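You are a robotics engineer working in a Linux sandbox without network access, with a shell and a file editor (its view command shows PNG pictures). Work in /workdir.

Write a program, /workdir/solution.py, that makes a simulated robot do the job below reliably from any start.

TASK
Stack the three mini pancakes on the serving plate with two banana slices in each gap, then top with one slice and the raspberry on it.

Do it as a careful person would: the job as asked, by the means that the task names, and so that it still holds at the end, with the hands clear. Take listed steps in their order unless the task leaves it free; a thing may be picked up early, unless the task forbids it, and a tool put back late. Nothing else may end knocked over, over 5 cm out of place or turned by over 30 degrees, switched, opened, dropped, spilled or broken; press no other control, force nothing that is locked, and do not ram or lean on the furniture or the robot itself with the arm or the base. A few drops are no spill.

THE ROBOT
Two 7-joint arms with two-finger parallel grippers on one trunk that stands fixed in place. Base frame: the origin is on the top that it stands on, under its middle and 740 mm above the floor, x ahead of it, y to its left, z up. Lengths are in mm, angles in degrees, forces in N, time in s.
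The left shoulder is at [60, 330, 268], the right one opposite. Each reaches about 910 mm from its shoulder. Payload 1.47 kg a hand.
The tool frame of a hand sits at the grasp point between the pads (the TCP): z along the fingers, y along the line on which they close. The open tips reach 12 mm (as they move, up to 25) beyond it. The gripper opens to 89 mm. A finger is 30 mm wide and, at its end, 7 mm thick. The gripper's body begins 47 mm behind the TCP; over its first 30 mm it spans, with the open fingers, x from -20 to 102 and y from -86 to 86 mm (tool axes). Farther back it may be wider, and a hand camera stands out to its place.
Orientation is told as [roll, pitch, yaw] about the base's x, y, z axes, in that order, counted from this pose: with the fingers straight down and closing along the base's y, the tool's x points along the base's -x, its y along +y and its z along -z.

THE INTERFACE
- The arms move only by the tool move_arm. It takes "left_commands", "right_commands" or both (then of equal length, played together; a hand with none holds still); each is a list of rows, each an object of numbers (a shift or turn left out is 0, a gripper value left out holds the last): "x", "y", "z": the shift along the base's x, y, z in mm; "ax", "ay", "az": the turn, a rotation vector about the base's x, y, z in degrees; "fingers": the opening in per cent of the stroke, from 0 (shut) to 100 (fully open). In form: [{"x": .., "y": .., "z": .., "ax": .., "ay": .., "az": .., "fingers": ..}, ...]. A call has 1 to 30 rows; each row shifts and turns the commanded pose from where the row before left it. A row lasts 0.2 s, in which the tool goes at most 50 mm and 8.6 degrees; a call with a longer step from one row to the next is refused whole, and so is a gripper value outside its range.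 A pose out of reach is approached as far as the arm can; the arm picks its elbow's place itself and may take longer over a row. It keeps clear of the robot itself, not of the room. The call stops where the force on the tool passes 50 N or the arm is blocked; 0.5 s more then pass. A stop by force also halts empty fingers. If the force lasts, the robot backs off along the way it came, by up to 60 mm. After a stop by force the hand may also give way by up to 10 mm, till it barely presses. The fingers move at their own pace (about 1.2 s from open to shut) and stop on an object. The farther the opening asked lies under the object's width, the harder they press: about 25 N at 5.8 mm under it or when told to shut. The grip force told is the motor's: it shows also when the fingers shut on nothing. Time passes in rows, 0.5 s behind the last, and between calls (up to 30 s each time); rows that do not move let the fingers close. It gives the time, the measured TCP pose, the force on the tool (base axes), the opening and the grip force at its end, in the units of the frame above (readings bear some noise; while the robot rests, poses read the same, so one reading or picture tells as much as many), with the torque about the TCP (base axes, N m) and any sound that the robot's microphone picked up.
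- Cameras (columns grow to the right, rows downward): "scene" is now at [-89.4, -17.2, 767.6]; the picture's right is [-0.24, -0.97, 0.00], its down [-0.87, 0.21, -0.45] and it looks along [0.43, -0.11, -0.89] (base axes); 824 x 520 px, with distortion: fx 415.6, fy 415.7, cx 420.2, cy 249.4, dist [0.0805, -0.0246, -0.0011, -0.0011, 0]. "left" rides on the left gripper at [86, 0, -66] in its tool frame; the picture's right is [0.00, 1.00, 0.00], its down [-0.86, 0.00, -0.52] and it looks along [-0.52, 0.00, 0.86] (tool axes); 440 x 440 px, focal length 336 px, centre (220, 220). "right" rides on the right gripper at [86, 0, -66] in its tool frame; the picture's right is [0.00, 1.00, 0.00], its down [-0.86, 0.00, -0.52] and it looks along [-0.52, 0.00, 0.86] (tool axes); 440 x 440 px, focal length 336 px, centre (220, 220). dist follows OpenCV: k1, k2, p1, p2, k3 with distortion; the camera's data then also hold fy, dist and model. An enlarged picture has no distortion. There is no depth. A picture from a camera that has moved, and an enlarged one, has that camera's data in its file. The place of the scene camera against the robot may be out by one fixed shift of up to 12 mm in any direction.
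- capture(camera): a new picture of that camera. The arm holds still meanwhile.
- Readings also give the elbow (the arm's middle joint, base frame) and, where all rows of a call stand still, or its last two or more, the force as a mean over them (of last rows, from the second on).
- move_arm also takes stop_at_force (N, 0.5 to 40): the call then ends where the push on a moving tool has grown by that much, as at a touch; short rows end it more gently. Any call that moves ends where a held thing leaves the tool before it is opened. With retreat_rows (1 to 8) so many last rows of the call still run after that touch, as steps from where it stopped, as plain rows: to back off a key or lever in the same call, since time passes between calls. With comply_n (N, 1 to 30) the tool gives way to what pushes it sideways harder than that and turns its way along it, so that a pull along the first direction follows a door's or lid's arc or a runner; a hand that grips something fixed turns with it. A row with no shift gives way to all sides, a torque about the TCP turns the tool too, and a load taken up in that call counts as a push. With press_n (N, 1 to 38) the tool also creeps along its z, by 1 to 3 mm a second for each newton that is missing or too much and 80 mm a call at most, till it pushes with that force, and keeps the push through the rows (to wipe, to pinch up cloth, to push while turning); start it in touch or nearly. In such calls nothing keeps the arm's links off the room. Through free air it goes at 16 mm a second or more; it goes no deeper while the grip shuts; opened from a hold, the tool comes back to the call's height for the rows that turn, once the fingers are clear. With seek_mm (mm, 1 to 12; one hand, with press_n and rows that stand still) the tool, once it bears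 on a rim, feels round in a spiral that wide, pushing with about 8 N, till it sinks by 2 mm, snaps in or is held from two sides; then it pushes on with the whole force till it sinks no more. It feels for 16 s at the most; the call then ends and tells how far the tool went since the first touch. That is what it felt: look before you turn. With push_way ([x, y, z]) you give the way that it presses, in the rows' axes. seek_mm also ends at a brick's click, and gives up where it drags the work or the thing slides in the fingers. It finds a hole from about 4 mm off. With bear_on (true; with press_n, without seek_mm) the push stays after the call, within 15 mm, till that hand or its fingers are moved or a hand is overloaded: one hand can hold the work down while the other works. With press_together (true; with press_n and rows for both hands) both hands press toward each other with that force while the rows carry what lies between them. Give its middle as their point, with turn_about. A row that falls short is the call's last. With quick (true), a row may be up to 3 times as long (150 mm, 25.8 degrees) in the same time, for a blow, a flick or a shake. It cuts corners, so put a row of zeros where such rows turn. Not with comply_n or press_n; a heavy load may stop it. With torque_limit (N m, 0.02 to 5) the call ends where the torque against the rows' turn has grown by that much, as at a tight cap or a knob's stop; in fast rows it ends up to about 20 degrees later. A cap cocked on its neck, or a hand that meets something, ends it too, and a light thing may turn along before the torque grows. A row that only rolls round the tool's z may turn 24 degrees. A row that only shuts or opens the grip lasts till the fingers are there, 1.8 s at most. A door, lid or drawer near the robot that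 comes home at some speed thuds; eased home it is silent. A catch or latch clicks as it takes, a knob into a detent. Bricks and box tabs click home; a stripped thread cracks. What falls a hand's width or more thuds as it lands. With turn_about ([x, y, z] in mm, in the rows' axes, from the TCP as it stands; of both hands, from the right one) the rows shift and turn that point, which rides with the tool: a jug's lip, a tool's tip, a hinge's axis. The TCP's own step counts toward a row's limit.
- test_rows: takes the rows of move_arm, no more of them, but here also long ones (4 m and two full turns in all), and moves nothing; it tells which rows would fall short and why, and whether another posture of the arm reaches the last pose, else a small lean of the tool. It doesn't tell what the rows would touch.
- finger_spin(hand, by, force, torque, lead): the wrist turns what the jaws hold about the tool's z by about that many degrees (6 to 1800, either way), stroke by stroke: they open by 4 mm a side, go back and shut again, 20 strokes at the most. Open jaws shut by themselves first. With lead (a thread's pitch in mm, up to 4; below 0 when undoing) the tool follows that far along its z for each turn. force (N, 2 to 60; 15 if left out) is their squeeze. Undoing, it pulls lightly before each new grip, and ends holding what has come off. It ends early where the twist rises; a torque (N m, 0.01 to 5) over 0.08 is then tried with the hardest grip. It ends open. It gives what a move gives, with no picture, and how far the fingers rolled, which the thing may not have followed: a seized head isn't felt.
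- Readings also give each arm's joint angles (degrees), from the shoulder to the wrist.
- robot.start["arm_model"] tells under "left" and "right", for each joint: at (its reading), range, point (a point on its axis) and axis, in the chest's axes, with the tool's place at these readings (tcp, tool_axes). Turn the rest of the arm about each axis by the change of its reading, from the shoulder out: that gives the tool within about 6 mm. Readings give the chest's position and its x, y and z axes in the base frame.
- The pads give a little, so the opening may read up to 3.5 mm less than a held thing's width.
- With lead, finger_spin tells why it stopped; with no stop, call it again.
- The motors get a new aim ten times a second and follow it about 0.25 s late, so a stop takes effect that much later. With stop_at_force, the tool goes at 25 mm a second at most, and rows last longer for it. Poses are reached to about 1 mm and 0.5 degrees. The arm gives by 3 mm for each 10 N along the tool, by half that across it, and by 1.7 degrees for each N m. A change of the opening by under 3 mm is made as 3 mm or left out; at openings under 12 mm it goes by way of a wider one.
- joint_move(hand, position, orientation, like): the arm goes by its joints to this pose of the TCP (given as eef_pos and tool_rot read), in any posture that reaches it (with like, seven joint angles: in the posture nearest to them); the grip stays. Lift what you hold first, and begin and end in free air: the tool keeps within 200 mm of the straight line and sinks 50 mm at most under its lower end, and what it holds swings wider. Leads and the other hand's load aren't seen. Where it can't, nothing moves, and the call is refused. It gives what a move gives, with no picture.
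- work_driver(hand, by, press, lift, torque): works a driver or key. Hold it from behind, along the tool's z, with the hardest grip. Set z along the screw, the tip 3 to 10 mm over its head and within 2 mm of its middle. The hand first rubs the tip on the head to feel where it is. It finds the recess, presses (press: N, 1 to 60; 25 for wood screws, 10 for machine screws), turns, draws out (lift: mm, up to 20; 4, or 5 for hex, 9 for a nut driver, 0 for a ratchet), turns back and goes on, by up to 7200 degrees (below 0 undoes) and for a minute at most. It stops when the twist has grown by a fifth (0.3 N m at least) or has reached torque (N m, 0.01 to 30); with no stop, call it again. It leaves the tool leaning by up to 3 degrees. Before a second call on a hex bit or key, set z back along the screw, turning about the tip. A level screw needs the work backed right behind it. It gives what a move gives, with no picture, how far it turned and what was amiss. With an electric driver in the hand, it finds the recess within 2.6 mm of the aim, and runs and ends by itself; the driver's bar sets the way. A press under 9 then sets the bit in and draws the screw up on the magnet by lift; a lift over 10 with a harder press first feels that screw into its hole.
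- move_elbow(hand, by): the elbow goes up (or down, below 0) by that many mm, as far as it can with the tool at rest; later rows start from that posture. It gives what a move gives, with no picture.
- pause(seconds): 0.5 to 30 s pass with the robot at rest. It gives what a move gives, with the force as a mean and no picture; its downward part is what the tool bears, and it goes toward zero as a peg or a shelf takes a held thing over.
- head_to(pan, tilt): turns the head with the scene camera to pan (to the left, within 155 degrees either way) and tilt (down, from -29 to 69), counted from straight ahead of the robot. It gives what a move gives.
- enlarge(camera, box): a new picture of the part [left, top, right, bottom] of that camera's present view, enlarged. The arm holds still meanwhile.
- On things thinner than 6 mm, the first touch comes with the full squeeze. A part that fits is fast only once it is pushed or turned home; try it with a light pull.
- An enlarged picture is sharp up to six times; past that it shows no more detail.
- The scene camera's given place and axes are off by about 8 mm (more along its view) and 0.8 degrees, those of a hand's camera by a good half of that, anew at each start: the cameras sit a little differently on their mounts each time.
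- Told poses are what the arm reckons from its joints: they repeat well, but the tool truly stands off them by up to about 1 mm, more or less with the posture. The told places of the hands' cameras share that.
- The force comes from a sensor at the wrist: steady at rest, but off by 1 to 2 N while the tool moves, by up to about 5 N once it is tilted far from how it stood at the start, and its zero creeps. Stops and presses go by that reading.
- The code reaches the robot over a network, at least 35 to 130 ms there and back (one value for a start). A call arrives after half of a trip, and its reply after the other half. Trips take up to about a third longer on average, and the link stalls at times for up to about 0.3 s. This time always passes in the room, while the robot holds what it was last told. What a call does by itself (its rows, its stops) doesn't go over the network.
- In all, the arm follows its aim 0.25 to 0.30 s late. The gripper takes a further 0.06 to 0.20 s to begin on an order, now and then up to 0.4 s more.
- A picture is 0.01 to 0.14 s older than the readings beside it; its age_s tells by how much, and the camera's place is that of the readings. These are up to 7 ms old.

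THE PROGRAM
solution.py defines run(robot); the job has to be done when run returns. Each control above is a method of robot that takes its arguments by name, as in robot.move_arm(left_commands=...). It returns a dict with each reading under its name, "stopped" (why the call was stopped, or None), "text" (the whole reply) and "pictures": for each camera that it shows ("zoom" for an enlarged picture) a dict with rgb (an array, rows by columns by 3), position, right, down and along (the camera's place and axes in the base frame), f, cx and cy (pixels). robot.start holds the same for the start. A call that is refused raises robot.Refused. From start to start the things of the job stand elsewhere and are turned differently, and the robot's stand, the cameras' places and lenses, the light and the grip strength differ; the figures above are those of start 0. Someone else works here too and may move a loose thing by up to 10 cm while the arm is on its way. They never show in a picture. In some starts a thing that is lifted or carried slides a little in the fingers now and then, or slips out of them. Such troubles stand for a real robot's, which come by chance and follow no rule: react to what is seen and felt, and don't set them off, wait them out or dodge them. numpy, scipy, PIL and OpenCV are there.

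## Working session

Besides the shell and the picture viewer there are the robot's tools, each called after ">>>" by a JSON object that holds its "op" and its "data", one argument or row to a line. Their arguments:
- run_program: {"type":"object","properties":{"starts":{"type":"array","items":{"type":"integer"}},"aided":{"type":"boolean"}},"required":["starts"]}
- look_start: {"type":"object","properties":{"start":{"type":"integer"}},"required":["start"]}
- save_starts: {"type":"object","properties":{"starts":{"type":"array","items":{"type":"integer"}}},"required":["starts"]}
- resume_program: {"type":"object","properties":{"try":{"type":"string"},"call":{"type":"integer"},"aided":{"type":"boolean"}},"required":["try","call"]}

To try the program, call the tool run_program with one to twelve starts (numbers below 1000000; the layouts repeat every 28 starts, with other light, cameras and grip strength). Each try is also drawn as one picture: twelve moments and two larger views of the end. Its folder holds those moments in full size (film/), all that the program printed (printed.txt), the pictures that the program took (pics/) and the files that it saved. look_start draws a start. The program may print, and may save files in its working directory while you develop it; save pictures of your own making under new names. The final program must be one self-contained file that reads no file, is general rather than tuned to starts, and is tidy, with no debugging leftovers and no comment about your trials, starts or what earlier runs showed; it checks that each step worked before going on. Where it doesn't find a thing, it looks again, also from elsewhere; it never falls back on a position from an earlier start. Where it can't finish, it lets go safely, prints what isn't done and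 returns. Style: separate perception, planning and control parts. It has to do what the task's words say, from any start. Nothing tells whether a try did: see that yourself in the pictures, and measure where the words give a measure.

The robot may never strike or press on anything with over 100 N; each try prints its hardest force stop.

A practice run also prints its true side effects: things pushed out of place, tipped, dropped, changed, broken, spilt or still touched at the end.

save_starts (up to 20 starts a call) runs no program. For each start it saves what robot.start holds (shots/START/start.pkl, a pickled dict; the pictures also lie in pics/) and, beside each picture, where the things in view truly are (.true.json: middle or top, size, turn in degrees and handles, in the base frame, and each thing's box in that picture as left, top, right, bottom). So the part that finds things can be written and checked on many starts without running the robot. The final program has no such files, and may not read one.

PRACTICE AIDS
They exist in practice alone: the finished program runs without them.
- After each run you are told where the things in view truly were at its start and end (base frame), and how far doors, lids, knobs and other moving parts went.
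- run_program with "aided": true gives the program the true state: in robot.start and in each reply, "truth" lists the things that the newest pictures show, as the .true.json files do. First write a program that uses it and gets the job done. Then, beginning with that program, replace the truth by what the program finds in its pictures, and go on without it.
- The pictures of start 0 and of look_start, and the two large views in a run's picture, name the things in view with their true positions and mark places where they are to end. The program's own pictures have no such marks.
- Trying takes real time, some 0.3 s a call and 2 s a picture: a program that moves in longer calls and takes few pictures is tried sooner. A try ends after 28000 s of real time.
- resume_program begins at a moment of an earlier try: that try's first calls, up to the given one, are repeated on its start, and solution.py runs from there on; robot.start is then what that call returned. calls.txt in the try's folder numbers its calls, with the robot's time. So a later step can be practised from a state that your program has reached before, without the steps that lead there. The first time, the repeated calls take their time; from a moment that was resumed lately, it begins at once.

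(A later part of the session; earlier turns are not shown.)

```bash
cd /workdir && cat dev/p4_job.py; cat dev/harness.py; cat dev/faults.py
```

```text
# ======================================================================================
# The job
# ======================================================================================

# Sweeps over the table, as (x, y's to either side of the middle, z, the camera's turn to the outside, tilt).
SWEEPS = [(320, (60, 250, 440), 320, 0, -15), (310, (90, 270, 470), 280, 35, -5), (330, (40, 220, 420), 350, -30, 0)]
# Looks at one point, as (the hand's twist against the arm, its tilt, the camera's distance).
CALIBRATION_LOOKS = [(0, -15, 330), (-80, -5, 250), (-30, 15, 250), (0, -15, 190), (80, -5, 250), (40, 0, 190)]
TOP_LOOK = (0, -15, 220)
SIDE_LOOKS = [(-60, 5, 180), (60, 5, 180)]
PLATE_VIEW_HEIGHT = 140.0   # from here on, the plate's rim shows round a held thing
MOST_STEPS = 90


class Job:
    """Builds the stack one thing at a time, and looks at the result of each step."""

    def __init__(self, robot):
        self.arms = [Arm(robot, side) for side in ("left", "right")]
        self.scene = None
        self.sweeps = cycle(SWEEPS)
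        self.pair_line = 0.0
        self.stack_checked = True
        self.expected = False

    @property
    def target(self):
        return next_target(self.scene, self.pair_line)

    def run(self):
        for _ in range(MOST_STEPS):
            try:
                if self.scene is None:
                    self.prepare()
                elif self.arm.held:
                    self.set_aside()
                elif not self.stack_checked:
                    self.inspect()
                elif self.target:
                    self.advance()
                else:
                    break
            except Setback as setback:
                print(f"Looking again: {setback}.")

    def finish(self):
        """Lets go, clears the hands and tells how far the job is."""
        for action in [self.let_go] + [arm.park for arm in self.arms]:
            try:
                action()
            except Setback as setback:
                print(f"While clearing the hands: {setback}.")
        if self.scene is None:
            print("Not done: the board and the plate weren't found, and nothing is stacked.")
        elif self.target:
            lacking = ", ".join(f"{self.scene.missing(kind)} x {kind.name}" for kind in (PANCAKE, SLICE, BERRY))
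            print(f"Not done: the stack still lacks {lacking}.")
        else:
            print("Done: the stack is complete.")

    # ---- looking

    def use(self, arm):
        """Makes room for the arm, and straightens it if it was blocked or has wound itself up."""
        for other in self.arms:
            if other is not arm or arm.blocked or arm.swivel > 60.0:
                other.park()
        self.arm = arm

    def sweep(self):
        """Views of the whole table, each time from other places; as a list for each arm."""
        x, ys, z, turn, tilt = next(self.sweeps)
        middle = self.scene.board.centre[1] if self.scene else 0.0
        ys = sorted((middle + side * y for y in ys for side in (-1, 1)), key=abs)
        views = {}
        for arm in self.arms:
            self.use(arm)
            poses = [Pose(np.array([x, y, z], float), turn * arm.outward, tilt) for y in ys if y * arm.outward >= 0]
            views[arm] = [view for view in (self.look_from([pose]) for pose in poses) if view]
        return views

    def look_from(self, poses):
        """A view from the first of the poses that the arm reaches, if any."""
        for pose in poses:
            way = over_the_top(self.arm.pose, pose)
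            if self.arm.reaches(way):
                try:
                    self.arm.move(*way, opening=STROKE)
                    return self.arm.look()
                except Setback:
                    self.arm.park()
        return None

    def look_at(self, point, looks):
        """The views of the point that the arm in use gets."""
        views = [self.look_from(view_options(self.scene, self.arm.base, point, *look)[:10]) for look in looks]
        return [view for view in views if view]

    def look_down(self, point):
        """A view of the point from above: by the arm in use, else by either arm from its rest pose."""
        for arm in [self.arm] + sorted(self.arms, key=lambda arm: apart(arm.base, point)):
            self.use(arm)
            for view in self.look_at(point, [TOP_LOOK]):
                return view
            arm.park()
        raise Setback("no hand gets a view of the place")

    def prepare(self):
        """Finds the plate, sets both cameras right by it, and finds the board and the food."""
        for arm in self.arms:
            arm.withdraw()
        swept = self.sweep()
        views = sum(swept.values(), [])
        plate = find_plate(views)
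        if plate is None:
            raise Setback("the plate isn't in view")
        for arm in self.arms[::-1]:
            self.use(arm)
            close = self.look_at(plate.centre + UP * PLATE.height / 2, CALIBRATION_LOOKS)
            if len(close) < 3:
                raise Setback(f"the {arm.side} hand gets too few views of the plate")
            mount, match = calibrate(close, plate)
            if match.support < 0.75:
                raise Setback(f"the {arm.side} camera's views of the plate don't agree")
            arm.mount, plate = mount, match.thing
            for view in swept[arm]:
                view.mount = mount
        board = find_board(views)
        if board is None:
            raise Setback("the board isn't in view")
        self.scene = Scene(board, plate, [arm.base for arm in self.arms])
        take_in(self.scene, views)
        self.pair_line = pair_direction(self.scene)

    def search(self, kind):
        """Looks over the whole table for a thing of that kind."""
        take_in(self.scene, sum(self.sweep().values(), []))
        if next_thing(self.scene, kind) is None:
            self.stack_checked = False
            raise Setback(f"no {kind.name} is in view")

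    def examine(self, thing):
        """Looks at a thing from close by. Gives it as it truly lies, or what lies on it, and a view from above."""
        scene = self.scene
        for _ in range(3):
            aim = thing.centre
            scene.loose.remove(thing)
            views = [self.look_down(aim)]
            take_in(scene, views)
            near = [other for other in scene.loose if other.kind is thing.kind and apart(other.centre, aim) < 120.0]
            if not near:
                raise Setback(f"the {thing.kind.name} is no longer there")
            thing = min(near, key=lambda other: apart(other.centre, aim))
            if apart(thing.centre, aim) < 35.0:
                break
        if lies_plainly(views[0], scene, thing):
            return thing, views[0]
        views += self.look_at(thing.centre, SIDE_LOOKS)
        heap = [thing] + scene.touching(thing, -4.0)
        found = [match.thing for match in (locate(views, scene, other) for other in heap) if match.support >= 0.55]
        scene.loose = [other for other in scene.loose if other not in heap] + found
        if not found:
            raise Setback(f"what looked like a {thing.kind.name} doesn't from close by")
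        return max(found, key=lambda other: other.centre[2]), views[0]

    def inspect(self):
        """Looks at the plate and the stack, and at what lies round them."""
        scene = self.scene
        for _ in range(3):
            aim = (self.target if self.target else scene.stacked[-1]).centre
            views = [self.look_down(aim)]
            moved = follow_plate(scene, views)
            if moved is None:
                moved = follow_plate(scene, sum(self.sweep().values(), []))
            if moved is None:
                raise Setback("the plate isn't in view")
            if moved < 10.0:
                break
        views += self.look_at(aim, SIDE_LOOKS[:1])
        review_stack(scene, views, self.target if self.expected else None)
        take_in(scene, views[:1])
        self.stack_checked, self.expected = True, False

    # ---- moving things

    def advance(self):
        """Brings the next thing onto the stack. What leans or is in the way is laid on a free place instead."""
        scene, target = self.scene, self.target
        if next_thing(scene, target.kind) is None:
            self.search(target.kind)
        thing = next_thing(scene, target.kind)
        try:
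            self.use(best_arm(scene, self.arms, thing, target))
            thing, view = self.examine(thing)
            ready = thing.kind is target.kind and thing.lean == 0 and not scene.on_plate(thing)
            transfer = ready and self.plan(thing, target)
            self.take(transfer or self.plan_aside(thing), thing, view)
        except Setback:
            scene.troubles.append(thing.centre)
            raise
        if transfer:
            self.stack()

    def plan(self, thing, target):
        """A way to bring the thing to the target that an arm reaches; after trouble, another one."""
        options = transfers(self.scene, self.arms, thing, target)
        skipped = 5 * self.scene.trouble(thing) % max(len(options), 1)
        for transfer in options[skipped:] + options[:skipped]:
            self.use(transfer.arm)
            above = viewing_pose(transfer.place, in_hand(thing, transfer.pick))
            if self.arm.reaches(over_the_top(self.arm.pose, transfer.pick)
                                + [transfer.pick.shifted(UP * LIFT), above, transfer.place]):
                return transfer
        return None

    def plan_aside(self, thing):
        """A way to lay the thing flat nearby; if it does lie flat, to where either arm gets at it."""
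        bases = self.scene.posts if thing.lean == 0 else [self.arm.base]
        transfer = self.plan(thing, free_spot(self.scene, thing, bases))
        if transfer is None:
            self.scene.wanted_free += [other.centre for other in self.scene.touching(thing, 25.0)]
            raise Setback(f"the hand can't get at the {thing.kind.name}")
        return transfer

    def take(self, transfer, thing, top_view):
        arm, scene, opening = self.arm, self.scene, approach_opening(thing.kind)
        arm.move(*over_the_top(arm.pose, transfer.pick.shifted(UP * HOVER)), opening=opening)
        view = arm.look()
        if not still_there(view, thing):
            raise Setback(f"the {thing.kind.name} isn't where it was")
        thing.centre = fit_level([top_view, view], thing, 4.0).thing.centre
        pick = grasp_pose(thing, transfer.pick.azimuth, transfer.pick.tilt)
        arm.settle(pick.shifted(UP * (thing.top - thing.bottom + 6.0)))
        if arm.lower(pick) > 2.5:
            raise Setback(f"the fingers met something beside the {thing.kind.name}")
        if not still_there(arm.look(), thing):
            raise Setback(f"the {thing.kind.name} isn't between the fingers")
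        if not arm.grip(thing.kind):
            arm.open(opening)
            raise Setback(f"the fingers don't feel the {thing.kind.name}")
        arm.held = in_hand(thing, arm.pose)
        scene.loose.remove(thing)
        self.stack_checked = False
        self.carry(lambda: [pick.shifted(UP * LIFT)], 15.0)

    def carry(self, way, step):
        """Moves the held thing along `way()`, and makes sure that it is still held. Gives the view there."""
        for _ in range(3):
            try:
                self.arm.move(*way(), step=step)
            except Setback:
                self.check_hold()
            else:
                return self.check_hold()
        raise Setback(f"the {self.arm.side} arm doesn't get on")

    def check_hold(self):
        arm = self.arm
        view, kind = arm.look(), arm.held.kind
        if fit_held(view, arm.held).support < 0.55 and arm.grip_force(4) < FELT_FORCE:
            below = lying(kind, arm.pose.place, BOARD_TOP)
            arm.open(approach_opening(kind))
            self.scene.loose.append(below)
            take_in(self.scene, [self.look_down(below.centre)])
            raise Setback(f"the {kind.name} isn't in the hand")
        return view

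    def bring(self, target, height=0.0):
        """Carries the held thing to where the camera sees the target. Gives the placing pose and the view."""
        arm = self.arm
        for _, place in place_options(self.scene, arm.base, arm.held, target)[:12]:
            above = viewing_pose(place, arm.held, height)
            if arm.reaches([above, place]):
                return place, self.carry(
                    lambda: skimming(self.scene, [arm.pose] + arm.path([above], 25.0), arm.held), 35.0)
        raise Setback(f"the hand can't get the {arm.held.kind.name} to its place")

    def set_down(self, place):
        arm = self.arm
        self.carry(lambda: [place.shifted(UP * (HOVER + 10))], 20.0)
        arm.settle(place.shifted(UP * 14.0))
        arm.lower(place)
        arm.open(arm.held.kind.width + 8.0)
        arm.move(place.shifted(UP * (HOVER + 10)), step=20.0)

    def stack(self):
        """Sets the held thing onto the stack, once the camera shows that where it should be."""
        scene, arm = self.scene, self.arm
        self.expected = True
        for _ in range(3):
            place, view = self.bring(self.target, 0.0 if scene.layers else PLATE_VIEW_HEIGHT)
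            if not sits_as_taken(view, arm.held):
                raise Setback(f"the {arm.held.kind.name} has slid in the fingers")
            if any(still_there(view, thing) for thing in scene.stacked[:-4:-1] or [scene.plate]):
                return self.set_down(place)
            _, view = self.bring(self.target, PLATE_VIEW_HEIGHT + 100.0)
            if (follow_plate(scene, [view]) or 0.0) <= 3.0:
                break
        raise Setback("the stack isn't as it was")

    def set_aside(self):
        """Lays the held thing flat on a free place of the board."""
        arm = self.arm
        self.expected = False
        target = free_spot(self.scene, carried(arm.held, arm.pose), [arm.base])
        try:
            self.set_down(self.bring(target)[0])
            self.scene.loose.append(target)
        finally:
            self.let_go()

    def let_go(self):
        """Lowers what the hand still holds till it touches something, and opens."""
        arm = self.arm
        if arm.held:
            thing = carried(arm.held, arm.pose)
            arm.lower(arm.pose.shifted(UP * (float(self.scene.ground(thing.centre)) + SET_GAP - thing.bottom)))
            arm.open(approach_opening(thing.kind))


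def run(robot):
    job = Job(robot)
    try:
        job.run()
    finally:
        job.finish()


# ---- development harness (not part of the final program)
import pickle, time, traceback
_LOG=[]; _F=open('log.txt','w'); _T=[0]; _TRUTH=[None]; _STACK=[]
np.set_printoptions(precision=1,suppress=True)
def print(*a):
    _F.write(f'{_T[0]:6.1f} '+' '.join(map(str,a))+'\n'); _F.flush()
_call=Arm.call; _N=[0]
def call(self,control,**k):
    r=_call(self,control,**k); _N[0]+=1
    _T[0]=r.get('time_s',_T[0]) or _T[0]
    if control=='capture':
        _TRUTH[0]=r.get('truth')
        _LOG.append(dict(pic=r['pictures'][self.side],place=self.pose.place,axes=self.axes,opening=self.read('opening'),truth=r.get('truth'),side=self.side,tag='/'.join(_STACK),mount=vars(self.mount).copy(),n=_N[0]))
    if control in('joint_move','move_elbow'): print('  ',control,self.read('elbow'),r[self.side+'_elbow'],np.array(r[self.side+'_eef_pos'])-self.pose.place,self.side,self.read('joint angles'),'->',r[self.side+'_joint angles'],r['stopped'])
    if control=='test_rows' and 'fall short' in r['text']: print('   unreachable',self.side,'/'.join(_STACK))
    if r.get('stopped'): print('   STOP',r['stopped'][:90],'/'.join(_STACK))
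    return r
Arm.call=call
def _near(th):
    if not _TRUTH[0]: return ''
    n={'pancake':'mini pancake','plate':'serving plate'}.get(th.kind.name,th.kind.name)
    c=[t for t in _TRUTH[0] if t['name']==n]
    if not c: return 'true none'
    t=min(c,key=lambda t:np.linalg.norm(t['centre']-th.centre)); return f"err {th.centre-t['centre']} tilt {t['tilt']}"
def _s(x):
    if isinstance(x,Thing): return f'<{x.kind.name[:3]} {x.centre} lean {x.lean:.0f} {_near(x)}>'
    if isinstance(x,Match): return f'{_s(x.thing)} sup {x.support:.2f}'
    if isinstance(x,Transfer): return f'{x.arm.side} cost {x.cost:.1f} pick {x.pick.azimuth:.0f}/{x.pick.tilt:.0f} place {x.place.azimuth:.0f}/{x.place.tilt:.0f}'
    if isinstance(x,(tuple,list)): return '('+', '.join(_s(y) for y in x if not isinstance(y,(View,Mount)))+')'
    if isinstance(x,float): return f'{x:.2f}'
    return '' if isinstance(x,View) else str(x)
def _wrap(owner,name,show):
    f=owner[name] if isinstance(owner,dict) else getattr(owner,name)
    def g(*a,**k):
        _STACK.append(name)
        try: r=f(*a,**k)
        finally: _STACK.pop()
        if show: print('  ',name,show(r,*a))
        return r
    if isinstance(owner,dict): owner[name]=g
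    else: setattr(owner,name,g)
_G=globals(); _R=lambda r,*a:_s(r)
for _n in ('sweep','search','advance','take','stack','set_aside','check_hold','bring'): _wrap(Job,_n,None)
_wrap(Job,'examine',_R); _wrap(Job,'plan',_R)
_wrap(Job,'prepare',lambda r,j:f'{j.scene.board} '+_s(j.scene.plate)+' '+' '.join(f'{t.kind.name[:3]}{t.centre}' for t in j.scene.loose))
_wrap(Job,'inspect',lambda r,j:f'#{_N[0]} img {len(_LOG)} stacked {len(j.scene.stacked)} loose {len(j.scene.loose)} top '+_s(j.scene.layers[-1:]))
_wrap(Job,'set_down',lambda r,j,p:f"{j.arm.read('joint angles')}")
_wrap(Job,'take',lambda r,j,*a:f"#{_N[0]} {j.arm.read('joint angles')}")
_wrap(_G,'calibrate',lambda r,v,p:f'{len(v)} views {_s(r[1])} {r[0].position} white {r[0].white*100}')
_wrap(_G,'locate',_R); _wrap(_G,'follow_plate',lambda r,s,v:_s(r) if r is None or r>1.5 else 'ok')
def _held(r,v,h):
    d=v.axes.T@(r.thing.centre-v.place)-h.centre; p=np.degrees(np.arccos(min(1,abs(r.thing.normal@v.axes@h.normal))))
    return f'img {len(_LOG)-1} sup {r.support:.2f} slide {d} pitch {p:.0f} believed '+_near(Thing(h.kind,v.place+v.axes@h.centre))
_wrap(_G,'fit_held',_held)
_st=still_there
def still_there(v,t):
    r=_st(v,t); m=fit_level([v],t,8.0)
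    if not r or m.support<.7 or apart(m.thing.centre,t.centre)>2.5: print('   still_there',r,'img',len(_LOG)-1,_STACK[-1],t.kind.name,f'{m.support:.2f}',m.thing.centre-t.centre,_near(t))
    return r
_rv=review_stack
def review_stack(s,v,e):
    if e: m=fit_level(v,e,12.0); print('   placed?',e.kind.name,f'{m.support:.2f}',m.thing.centre-e.centre)
    return _rv(s,v,e)
_fl=Arm.feel; _TR=[]
def feel(self,o):
    r=_fl(self,o); _TR.append(round(r,2) if r is not None else ('EV',self.read('finger_force'),self.read('opening'))); return r
Arm.feel=feel
def _gr(r,a,k):
    t=list(_TR); _TR.clear(); return f"{k.name} {r} {t} {a.read('opening')}"
_wrap(Arm,'grip',_gr)
_wrap(Arm,'lower',lambda r,a,g:f"{r:.1f} {a.read('force')}")
_run=run
def run(robot):
    try: _run(robot)
    except Exception: print(traceback.format_exc()); raise
    finally: pickle.dump(_LOG,open('log.pkl','wb'))

# ---- fault injection (development only)
_SEED=1
_FAULT={}; _CNT=[0]
_mv=Arm.move
def _drop(self):
    o=self.read('opening'); self.send([finger_row(o+7),{},{},{},{}]); self.send([finger_row(o),{},{}])
def move(self,*goals,**k):
    f=_FAULT.get(_CNT[0])
    if f and self.held and 'stack' in _STACK:
        if f[0]=='way' and 'bring' in _STACK:
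            del _FAULT[_CNT[0]]; end=goals[-1].place
            n=int(np.argmin([abs(apart(g.place,end)-f[1]) for g in goals]))+1
            _mv(self,*goals[:n],**k); print('   FAULT drop',self.held.kind.name,f,self.pose.place); _drop(self); goals=goals[n:] or goals[-1:]
        elif f[0]=='top' and 'set_down' in _STACK:
            del _FAULT[_CNT[0]]
            _mv(self,goals[-1].shifted(heading(self.pose.azimuth)*-f[1]),**k); print('   FAULT drop',self.held.kind.name,f,self.pose.place); _drop(self)
    return _mv(self,*goals,**k)
Arm.move=move
_stk=Job.stack
def stack(self):
    _CNT[0]+=1; f=_FAULT.get(_CNT[0])
    if f and f[0]=='plate':
        print('   FAULT',f)
        for t in [self.scene.plate]+self.scene.stacked: t.centre=t.centre+heading(f[2])*f[1]
    return _stk(self)
Job.stack=stack
_sd=Job.set_down
def set_down(self,place):
    f=_FAULT.get(_CNT[0])
    if f and f[0]=='off' and 'stack' in _STACK:
        del _FAULT[_CNT[0]]; print('   FAULT',f,self.arm.held.kind.name); place=place.shifted(heading(f[2])*f[1])
    return _sd(self,place)
Job.set_down=set_down
_run2=run
def run(robot):
    g=np.random.default_rng([_SEED,int(abs(np.sum(robot.start['left_eef_pos'])+np.sum(robot.start['right_eef_pos']))*10)])
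    for n in g.choice(np.arange(1,11),3,replace=False):
        k=g.choice(['way','way','way','top','plate','off'])
        _FAULT[int(n)]=(str(k),round({'way':g.uniform(0,130),'top':g.uniform(0,25),'plate':g.uniform(20,95),'off':g.uniform(7,12)}[k]),round(g.uniform(0,360)))
    print('faults',sorted(_FAULT.items()))
    _run2(robot)
```

```bash
cd /workdir && sed -n 115,200p dev/p1_see.py; cat dev/lib2.py; cat dev/sub.py; cat brief.sh; cat dev/show.py; ls runs | tail -30; ls dev
```

```text
def outline_of(view, points):
    """Evenly spaced pixels round the points, as the view shows them."""
    hull = cv2.convexHull(view.project(points).astype(np.float32))[:, 0]
    hull = np.vstack([hull, hull[:1]])
    run = np.append(0.0, np.cumsum(np.linalg.norm(np.diff(hull, axis=0), axis=1)))
    marks = np.linspace(0.0, run[-1], EDGE_COUNT, endpoint=False)
    return np.column_stack([np.interp(marks, run, hull[:, k]) for k in (0, 1)])


def trace(view, image, points, reach):
    """Looks for the edge along the points' outline. Gives the edge's pixels and outward
    directions, and the number of places at which it should have shown."""
    outline = outline_of(view, points)
    along = unit(np.roll(outline, -1, 0) - np.roll(outline, 1, 0) + 1e-9)
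    outward = np.column_stack([along[:, 1], -along[:, 0]])
    offsets = np.arange(-int(reach) - 4, int(reach) + 5)
    lines = outline[:, None] + outward[:, None] * offsets[:, None]
    profiles = np.where(sample(view.clear, lines) > 0.5, sample(image, lines), np.nan)
    drops = ndimage.correlate1d(profiles, np.array([2, 3, 2, 0, -2, -3, -2]) / 7.0, axis=1)[:, 3:-3]
    offsets = offsets[3:-3]
    shown = np.isfinite(drops[:, len(offsets) // 2])
    drops = np.nan_to_num(drops)
    best = 1 + np.argmax((drops * (1.0 - 0.4 * (offsets / reach) ** 2))[:, 1:-1], axis=1)
    before, peak, after = (drops[np.arange(EDGE_COUNT), best + k] for k in (-1, 0, 1))
    found = shown & (peak > EDGE_STEP) & (peak >= np.maximum(before, after))
    offset = offsets[best] + (after - before) / np.maximum(2 * (2 * peak - before - after), 1e-6)
    return (outline + outward * offset[:, None])[found], outward[found], int(shown.sum())


def misfit(pixels, edges):
    """How far the outline of the pixels stands outside each point of the edge."""
    points, outward, _ = edges
    return (pixels @ outward.T).max(0) - (points * outward).sum(1)


def has_colour(view, thing):
    """Whether the view shows the kind's colour inside the thing's outline."""
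    inside = (shape(thing, view.eye) - thing.centre) * 0.6 + thing.centre
    shares = sample(view.coloured(thing.kind).astype(np.float32), view.project(inside[view.sees(inside)]))
    return shares.size > 20 and shares.mean() > 0.5


def stands_out(view, thing):
    """Whether the inside of the thing's outline is more like its kind than most of what is round it."""
    middle, image = view.project(thing.centre), view.likeness(thing.kind)
    spokes = outline_of(view, shape(thing, view.eye)) - middle
    inner, outer = (values[np.isfinite(values)] for values in (sample(image, middle + spokes * k) for k in (0.4, 1.5)))
    return min(inner.size, outer.size) > 0 and np.median(inner) - np.percentile(outer, 60) > CONTRAST


@dataclass
class Match:
    """A thing as fitted to views: the share of its outline that showed where it should."""
    thing: Thing
    support: float


def fit(views, make, spread, reach):
    """Fits the thing `make(change)` to the views. `spread` tells how large each part of the
    change may well be, and `reach` how many mm from the first outline the edge may lie."""
    change = np.zeros(len(spread))
    kind = make(change).kind
    images = [view.likeness(kind) for view in views]
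    for width in (reach, max(reach / 2, 3.0), 3.0):
        thing = make(change)
        scales = [view.focal / np.linalg.norm(thing.centre - view.eye) for view in views]
        edges = [trace(view, image, shape(thing, view.eye), max(width * scale, 5.0))
                 for view, image, scale in zip(views, images, scales)]

        def errors(trial):
            moved = make(trial)
            return np.concatenate([misfit(view.project(shape(moved, view.eye)), edge) / scale
                                   for view, edge, scale in zip(views, edges, scales)] + [trial / spread])

        change = least_squares(errors, change, loss="cauchy", f_scale=width / 3, x_scale=spread,
                               max_nfev=12, ftol=1e-4).x
    thing = make(change)
    near = np.abs(errors(change)[:-len(spread)]) < max(kind.roughness, 3.0 / max(scales))
    shown = max(sum(edge[2] for edge in edges), EDGE_COUNT / 3)
    return Match(thing, float(near.sum() / shown) if any(has_colour(view, thing) for view in views) else 0.0)


def fit_level(views, thing, reach):
    """Fits a thing's place, its height and lean being known."""
    return fit(views, lambda change: replace(thing, centre=thing.centre + np.append(change, 0.0)),
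import sys,time,pickle,glob; sys.path.insert(0,'/workdir/dev')
from sheet import sheet
for p in ('p0_head','p1_see','p2_plan'): exec(compile(open(f'/workdir/dev/{p}.py').read(),p,'exec'),globals())
KN={'mini pancake':PANCAKE,'banana slice':SLICE,'raspberry':BERRY,'serving plate':PLATE}
np.set_printoptions(precision=1,suppress=True)
def load(r):
    L=pickle.load(open(r+'/log.pkl','rb')); m={}
    for l in L: m[l['side']]=Mount(**l['mount'])
    for l in L: l['v']=lambda l=l:View(l['pic'],l['place'],l['axes'],l['opening'],m[l['side']])
    return L
def scene_of(L):
    tb=[t for l in L for t in l['truth'] if t['name']=='plating board'][0]; tp=[t for l in L for t in l['truth'] if t['name']=='serving plate'][0]
    return Scene(Board(np.array(tb['centre'][:2]),tb['yaw']+90),Thing(PLATE,np.array(tp['centre'],float)),[np.array([60,330.]),np.array([60,-330.])])
def draw(view,things,col=(0,255,0),im=None,k=1):
    if im is None:
        im=cv2.resize(view.rgb.clip(0,255).astype(np.uint8),None,fx=k,fy=k)
    for t in things:
        h=cv2.convexHull((((view.project(shape(t,view.eye))+.5)*k-.5)*16).astype(np.int32)); cv2.polylines(im,[h],True,col,1,cv2.LINE_AA,4)
    return im
def sub(f,a,b):
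    s=open(f).read(); assert s.count(a)==1,(f,a,s.count(a)); open(f,'w').write(s.replace(a,b))
#!/bin/sh
# brief.sh RUNGLOB : the notable lines of the logs
for d in /workdir/runs/$1; do echo "== $d"; python3 - $d/log.txt <<'P'
import sys,re
last=None; n=0; seen={}
for l in open(sys.argv[1]):
    l=l.rstrip()
    if 'fit_held' in l:
        m=re.search(r'sup ([\d.]+) slide \[\s*(\S+)\s+(\S+).*?pitch (\d+)',l)
        if float(m[1])>=.7 and abs(float(m[2]))<2.5 and int(m[4])<8: continue
    elif ' lower ' in l:
        if float(l.split()[2])<1.8: continue
    elif ' grip ' in l:
        if 'EV' not in l and 'True' in l: continue
    elif 'placed?' in l:
        m=re.search(r' ([\d.]+) \[\s*(\S+)\s+(\S+)',l)
        if float(m[1])>=.75 and max(abs(float(m[2])),abs(float(m[3])))<2.5: continue
    elif any(k in l for k in ('follow_plate ok',' take #','set_down [',' inspect #',' examine (',' plan left',' plan right',' prepare Board')): continue
    elif 'still_there' in l and ' stack ' in l and 'True' in l: continue
    if any(k in l for k in ('calibrate','joint_move',' STOP stopped in row 3','plan None')): continue
    if 'still_there True' in l and float(re.search(r' (\d\.\d\d) ',l)[1])>=.55: continue
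    k=l[7:]
    key=re.sub(r'[-\d. ]+','',k)+(str([round(float(x)/8) for x in re.findall(r'-?[\d.]+\d',k.split('err')[0])[:2]]) if 'locate' in k else '')
    seen[key]=seen.get(key,0)+1
    if seen[key]>3 and ('locate' in k or 'get at' in k): continue
    if k==last: n+=1; continue
    if n: print('      (x%d)'%(n+1)); n=0
    last=k; print(l[:150])
P
done
import sys,pickle; sys.path.insert(0,'/workdir/dev')
from sheet import sheet
L=pickle.load(open(sys.argv[1]+'/log.pkl','rb')); idx=list(eval(sys.argv[2]))
sheet([L[i]['pic']['rgb'] for i in idx],int(sys.argv[3]),int(sys.argv[4]),'/workdir/view/a.png',[f"{i} {L[i]['side'][0]} {L[i]['tag'][-24:]}" for i in idx])
020_start3
020_start7
021_start0
021_start12
022_start1
022_start10
022_start13
022_start4
022_start6
022_start8
023_start0
023_start18
023_start5
023_start7
024_start15
024_start16
024_start18
024_start2
024_start23
024_start25
024_start3
024_start9
025_start1
025_start10
025_start11
025_start13
025_start4
025_start6
025_start8
025_start9
an3.py
an4.py
an5.py
data.py
ev.py
exp_base.py
exp_fast.py
exp_grip.py
exp_grip2.py
exp_grip3.py
exp_grip4.py
exp_grip5.py
exp_grip6.py
exp_pan.py
explib.py
faults.py
grips.py
harness.py
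lib.py
lib2.py
mkset.py
mont.py
old
p0_head.py
p1_see.py
p2_plan.py
p3_ctrl.py
p4_job.py
set.pkl
sheet.py
show.py
stats.py
stub_job.py
sub.py
t1.py
t10.py
t11.py
t12.py
t13.py
t14.py
t2.py
t3.py
t4.py
t5.py
t6.py
t7.py
t8.pkl
t8.py
t9.py
tint.py
```

View /workdir/start0/pics/000_scene.png

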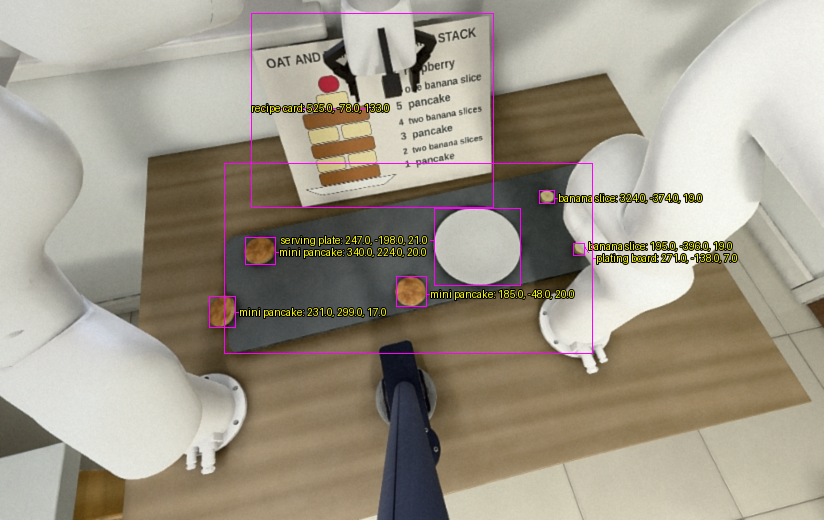

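```bash
cd /workdir && grep -h "still_there" runs/02[3-5]_*/log.txt | grep " take " | awk '{$1="";print}' | sort -k7 | head -70; sed -n 88,114p dev/p1_see.py
```

```text
 still_there False img 19 take pancake 0.00 [0. 0. 0.] err [ -8. -52.8 -0.5] tilt 0
 still_there False img 21 take pancake 0.00 [0. 0. 0.] err [-25.1 -52.8 -0.5] tilt 0
 still_there False img 21 take pancake 0.00 [0. 0. 0.] err [-54.1 17.9 -0.5] tilt 0
 still_there False img 21 take pancake 0.00 [0. 0. 0.] err [-69. -7. -0.5] tilt 0
 still_there False img 45 take pancake 0.00 [0. 0. 0.] err [18.5 55.2 -0.5] tilt 0
 still_there True img 88 take raspberry 0.67 [-0.4 -0.1 0. ] err [-0.7 1.4 1. ] tilt 124
 still_there True img 72 take pancake 0.67 [-0.6 0.1 0. ] err [ 0.9 -0.1 0.1] tilt 23
 still_there True img 190 take pancake 0.73 [0.4 3.3 0. ] err [-0.7 0.2 -0.5] tilt 0
 still_there True img 21 take pancake 0.73 [0.7 3.9 0. ] err [ 0.7 -0.2 -0.5] tilt 0
 still_there True img 191 take pancake 0.81 [0.4 4.4 0. ] err [-1. 0.4 -0.5] tilt 0
 still_there True img 22 take pancake 0.81 [1.6 4. 0. ] err [ 0.1 0.9 -0.5] tilt 0
 still_there True img 99 take raspberry 0.94 [ 2.1 -1.4 0. ] err [0.1 0.5 0. ] tilt 0
 still_there True img 97 take raspberry 0.98 [ 2.4 -1. 0. ] err [0.1 0.1 0. ] tilt 0
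 still_there False img 88 take banana slice 0.00 [ 0.1 -0.2 0. ] err [-0.2 0.7 0. ] tilt 180
 still_there False img 235 take banana slice 0.00 [ 0.2 -0.3 0. ] err [-0.1 0.2 0. ] tilt 0
 still_there False img 226 take banana slice 0.00 [-0. -0.7 0. ] err [0. 0.2 0. ] tilt 0
 still_there False img 269 take banana slice 0.00 [-0.1 0.9 0. ] err [-0. 0.8 1.8] tilt 0
 still_there False img 127 take banana slice 0.00 [-0.3 -0.1 0. ] err [0.2 0.7 0. ] tilt 180
 still_there False img 265 take banana slice 0.00 [-0.3 0.9 0. ] err [0.2 0.6 2.2] tilt 0
 still_there False img 27 take banana slice 0.00 [0. 0. 0.] err [64.2 -5.7 0. ] tilt 0
 still_there False img 261 take banana slice 0.00 [0.2 0. 0. ] err [0.1 0.9 2.7] tilt 0
 still_there False img 91 take banana slice 0.31 [-1.4 0.6 0. ] err [0.3 1.2 0. ] tilt 0
 still_there False img 84 take banana slice 0.42 [-1.5 6.1 0. ] err [ 0.1 0.8 -0.8] tilt 0
 still_there False img 88 take banana slice 0.42 [1.1 1. 0. ] err [-0.1 0.7 0. ] tilt 180
 still_there True img 94 take banana slice 0.48 [-0.2 0.5 0. ] err [ 0.4 -0.2 1. ] tilt 0
 still_there True img 83 take banana slice 0.48 [-0.9 4. 0. ] err [-0. 0.5 -0.8] tilt 0
 still_there False img 133 take banana slice 0.48 [-4.3 -5.7 0. ] err [-0.2 0.8 -0.8] tilt 0
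 still_there True img 87 take banana slice 0.50 [1. 1.1 0. ] err [-0.6 0.2 0. ] tilt 180
 still_there True img 141 take banana slice 0.52 [-3.9 -2.2 0. ] err [-0.8 0.5 -1.5] tilt 1
 still_there True img 93 take banana slice 0.54 [0.7 0.9 0. ] err [-0.1 0.7 0. ] tilt 180
 still_there True img 170 take banana slice 0.58 [-0.5 -0.2 0. ] err [-0.3 0.3 0.5] tilt 170
 still_there True img 36 take banana slice 0.58 [0.5 0.1 0. ] err [ 1.2 -0.9 0. ] tilt 0
 still_there True img 160 take banana slice 0.60 [-1.2 3.8 0. ] err [-0.3 0.5 -0.1] tilt 0
 still_there True img 132 take banana slice 0.62 [-2.1 -2.2 0. ] err [ 0.1 1.1 -0.8] tilt 0
 still_there True img 42 take banana slice 0.62 [0.5 0.8 0. ] err [ 0.6 -0.3 0. ] tilt 0
 still_there True img 35 take banana slice 0.62 [1.2 0. 0. ] err [ 0.6 -0.8 0. ] tilt 0
 still_there True img 51 take banana slice 0.65 [-1.2 -0.1 0. ] err [0.7 0.5 0.1] tilt 0
 still_there True img 82 take banana slice 0.65 [0. 0.2 0. ] err [0. 0.5 0.8] tilt 42
 still_there True img 92 take banana slice 0.65 [0.9 1.1 0. ] err [-0.5 0.3 0. ] tilt 180
 still_there True img 89 take banana slice 0.69 [ 0.1 -0. 0. ] err [-0.1 -0.4 -0.2] tilt 0
 still_there True img 96 take banana slice 0.69 [ 2.2 -1.3 0. ] err [0.8 0.3 1.3] tilt 0
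 still_there True img 41 take banana slice 0.69 [-0. 0.5 0. ] err [ 0.6 -0.4 0. ] tilt 0
 still_there True img 74 take banana slice 0.69 [1.2 1. 0. ] err [ 0.4 -0. 0. ] tilt 0
    grid = np.asarray(pixels, np.float32)
    if not grid.size:
        return np.zeros(grid.shape[:-1])
    values = cv2.remap(image, grid.reshape((1,) * (3 - grid.ndim) + grid.shape), None, cv2.INTER_LINEAR,
                       borderMode=cv2.BORDER_CONSTANT, borderValue=np.nan)
    return values.reshape(grid.shape[:-1])


def level_grid(low, high, step, height):
    x, y = np.meshgrid(np.arange(low[0], high[0], step), np.arange(low[1], high[1], step), indexing="ij")
    return np.stack([x, y, np.full_like(x, height)], -1)


def from_above(view, image, grid):
    """The image laid out on a level grid; NaN where the view doesn't show it."""
    return np.where(view.sees(grid), sample(image, view.project(grid)), np.nan)


def shape(thing, eye):
    """Points whose outline is that of the part of the thing that has its kind's colour."""
    centre, normal = thing.centre, thing.normal * np.copysign(1.0, thing.normal @ (eye - thing.centre))
    if thing.kind is BERRY:     # it looks like a ball that sits a little low
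        centre, normal = centre - 1.5 * UP, unit(eye - centre)
    across = unit(np.cross(normal, [0.6, 0.8, 0.0] if abs(normal[2]) > 0.5 else UP))
    rim = SPOKES @ np.array([across, np.cross(normal, across)])
    return np.vstack([centre + rim * radius + normal * height for radius, height in RIMS[thing.kind]])
```

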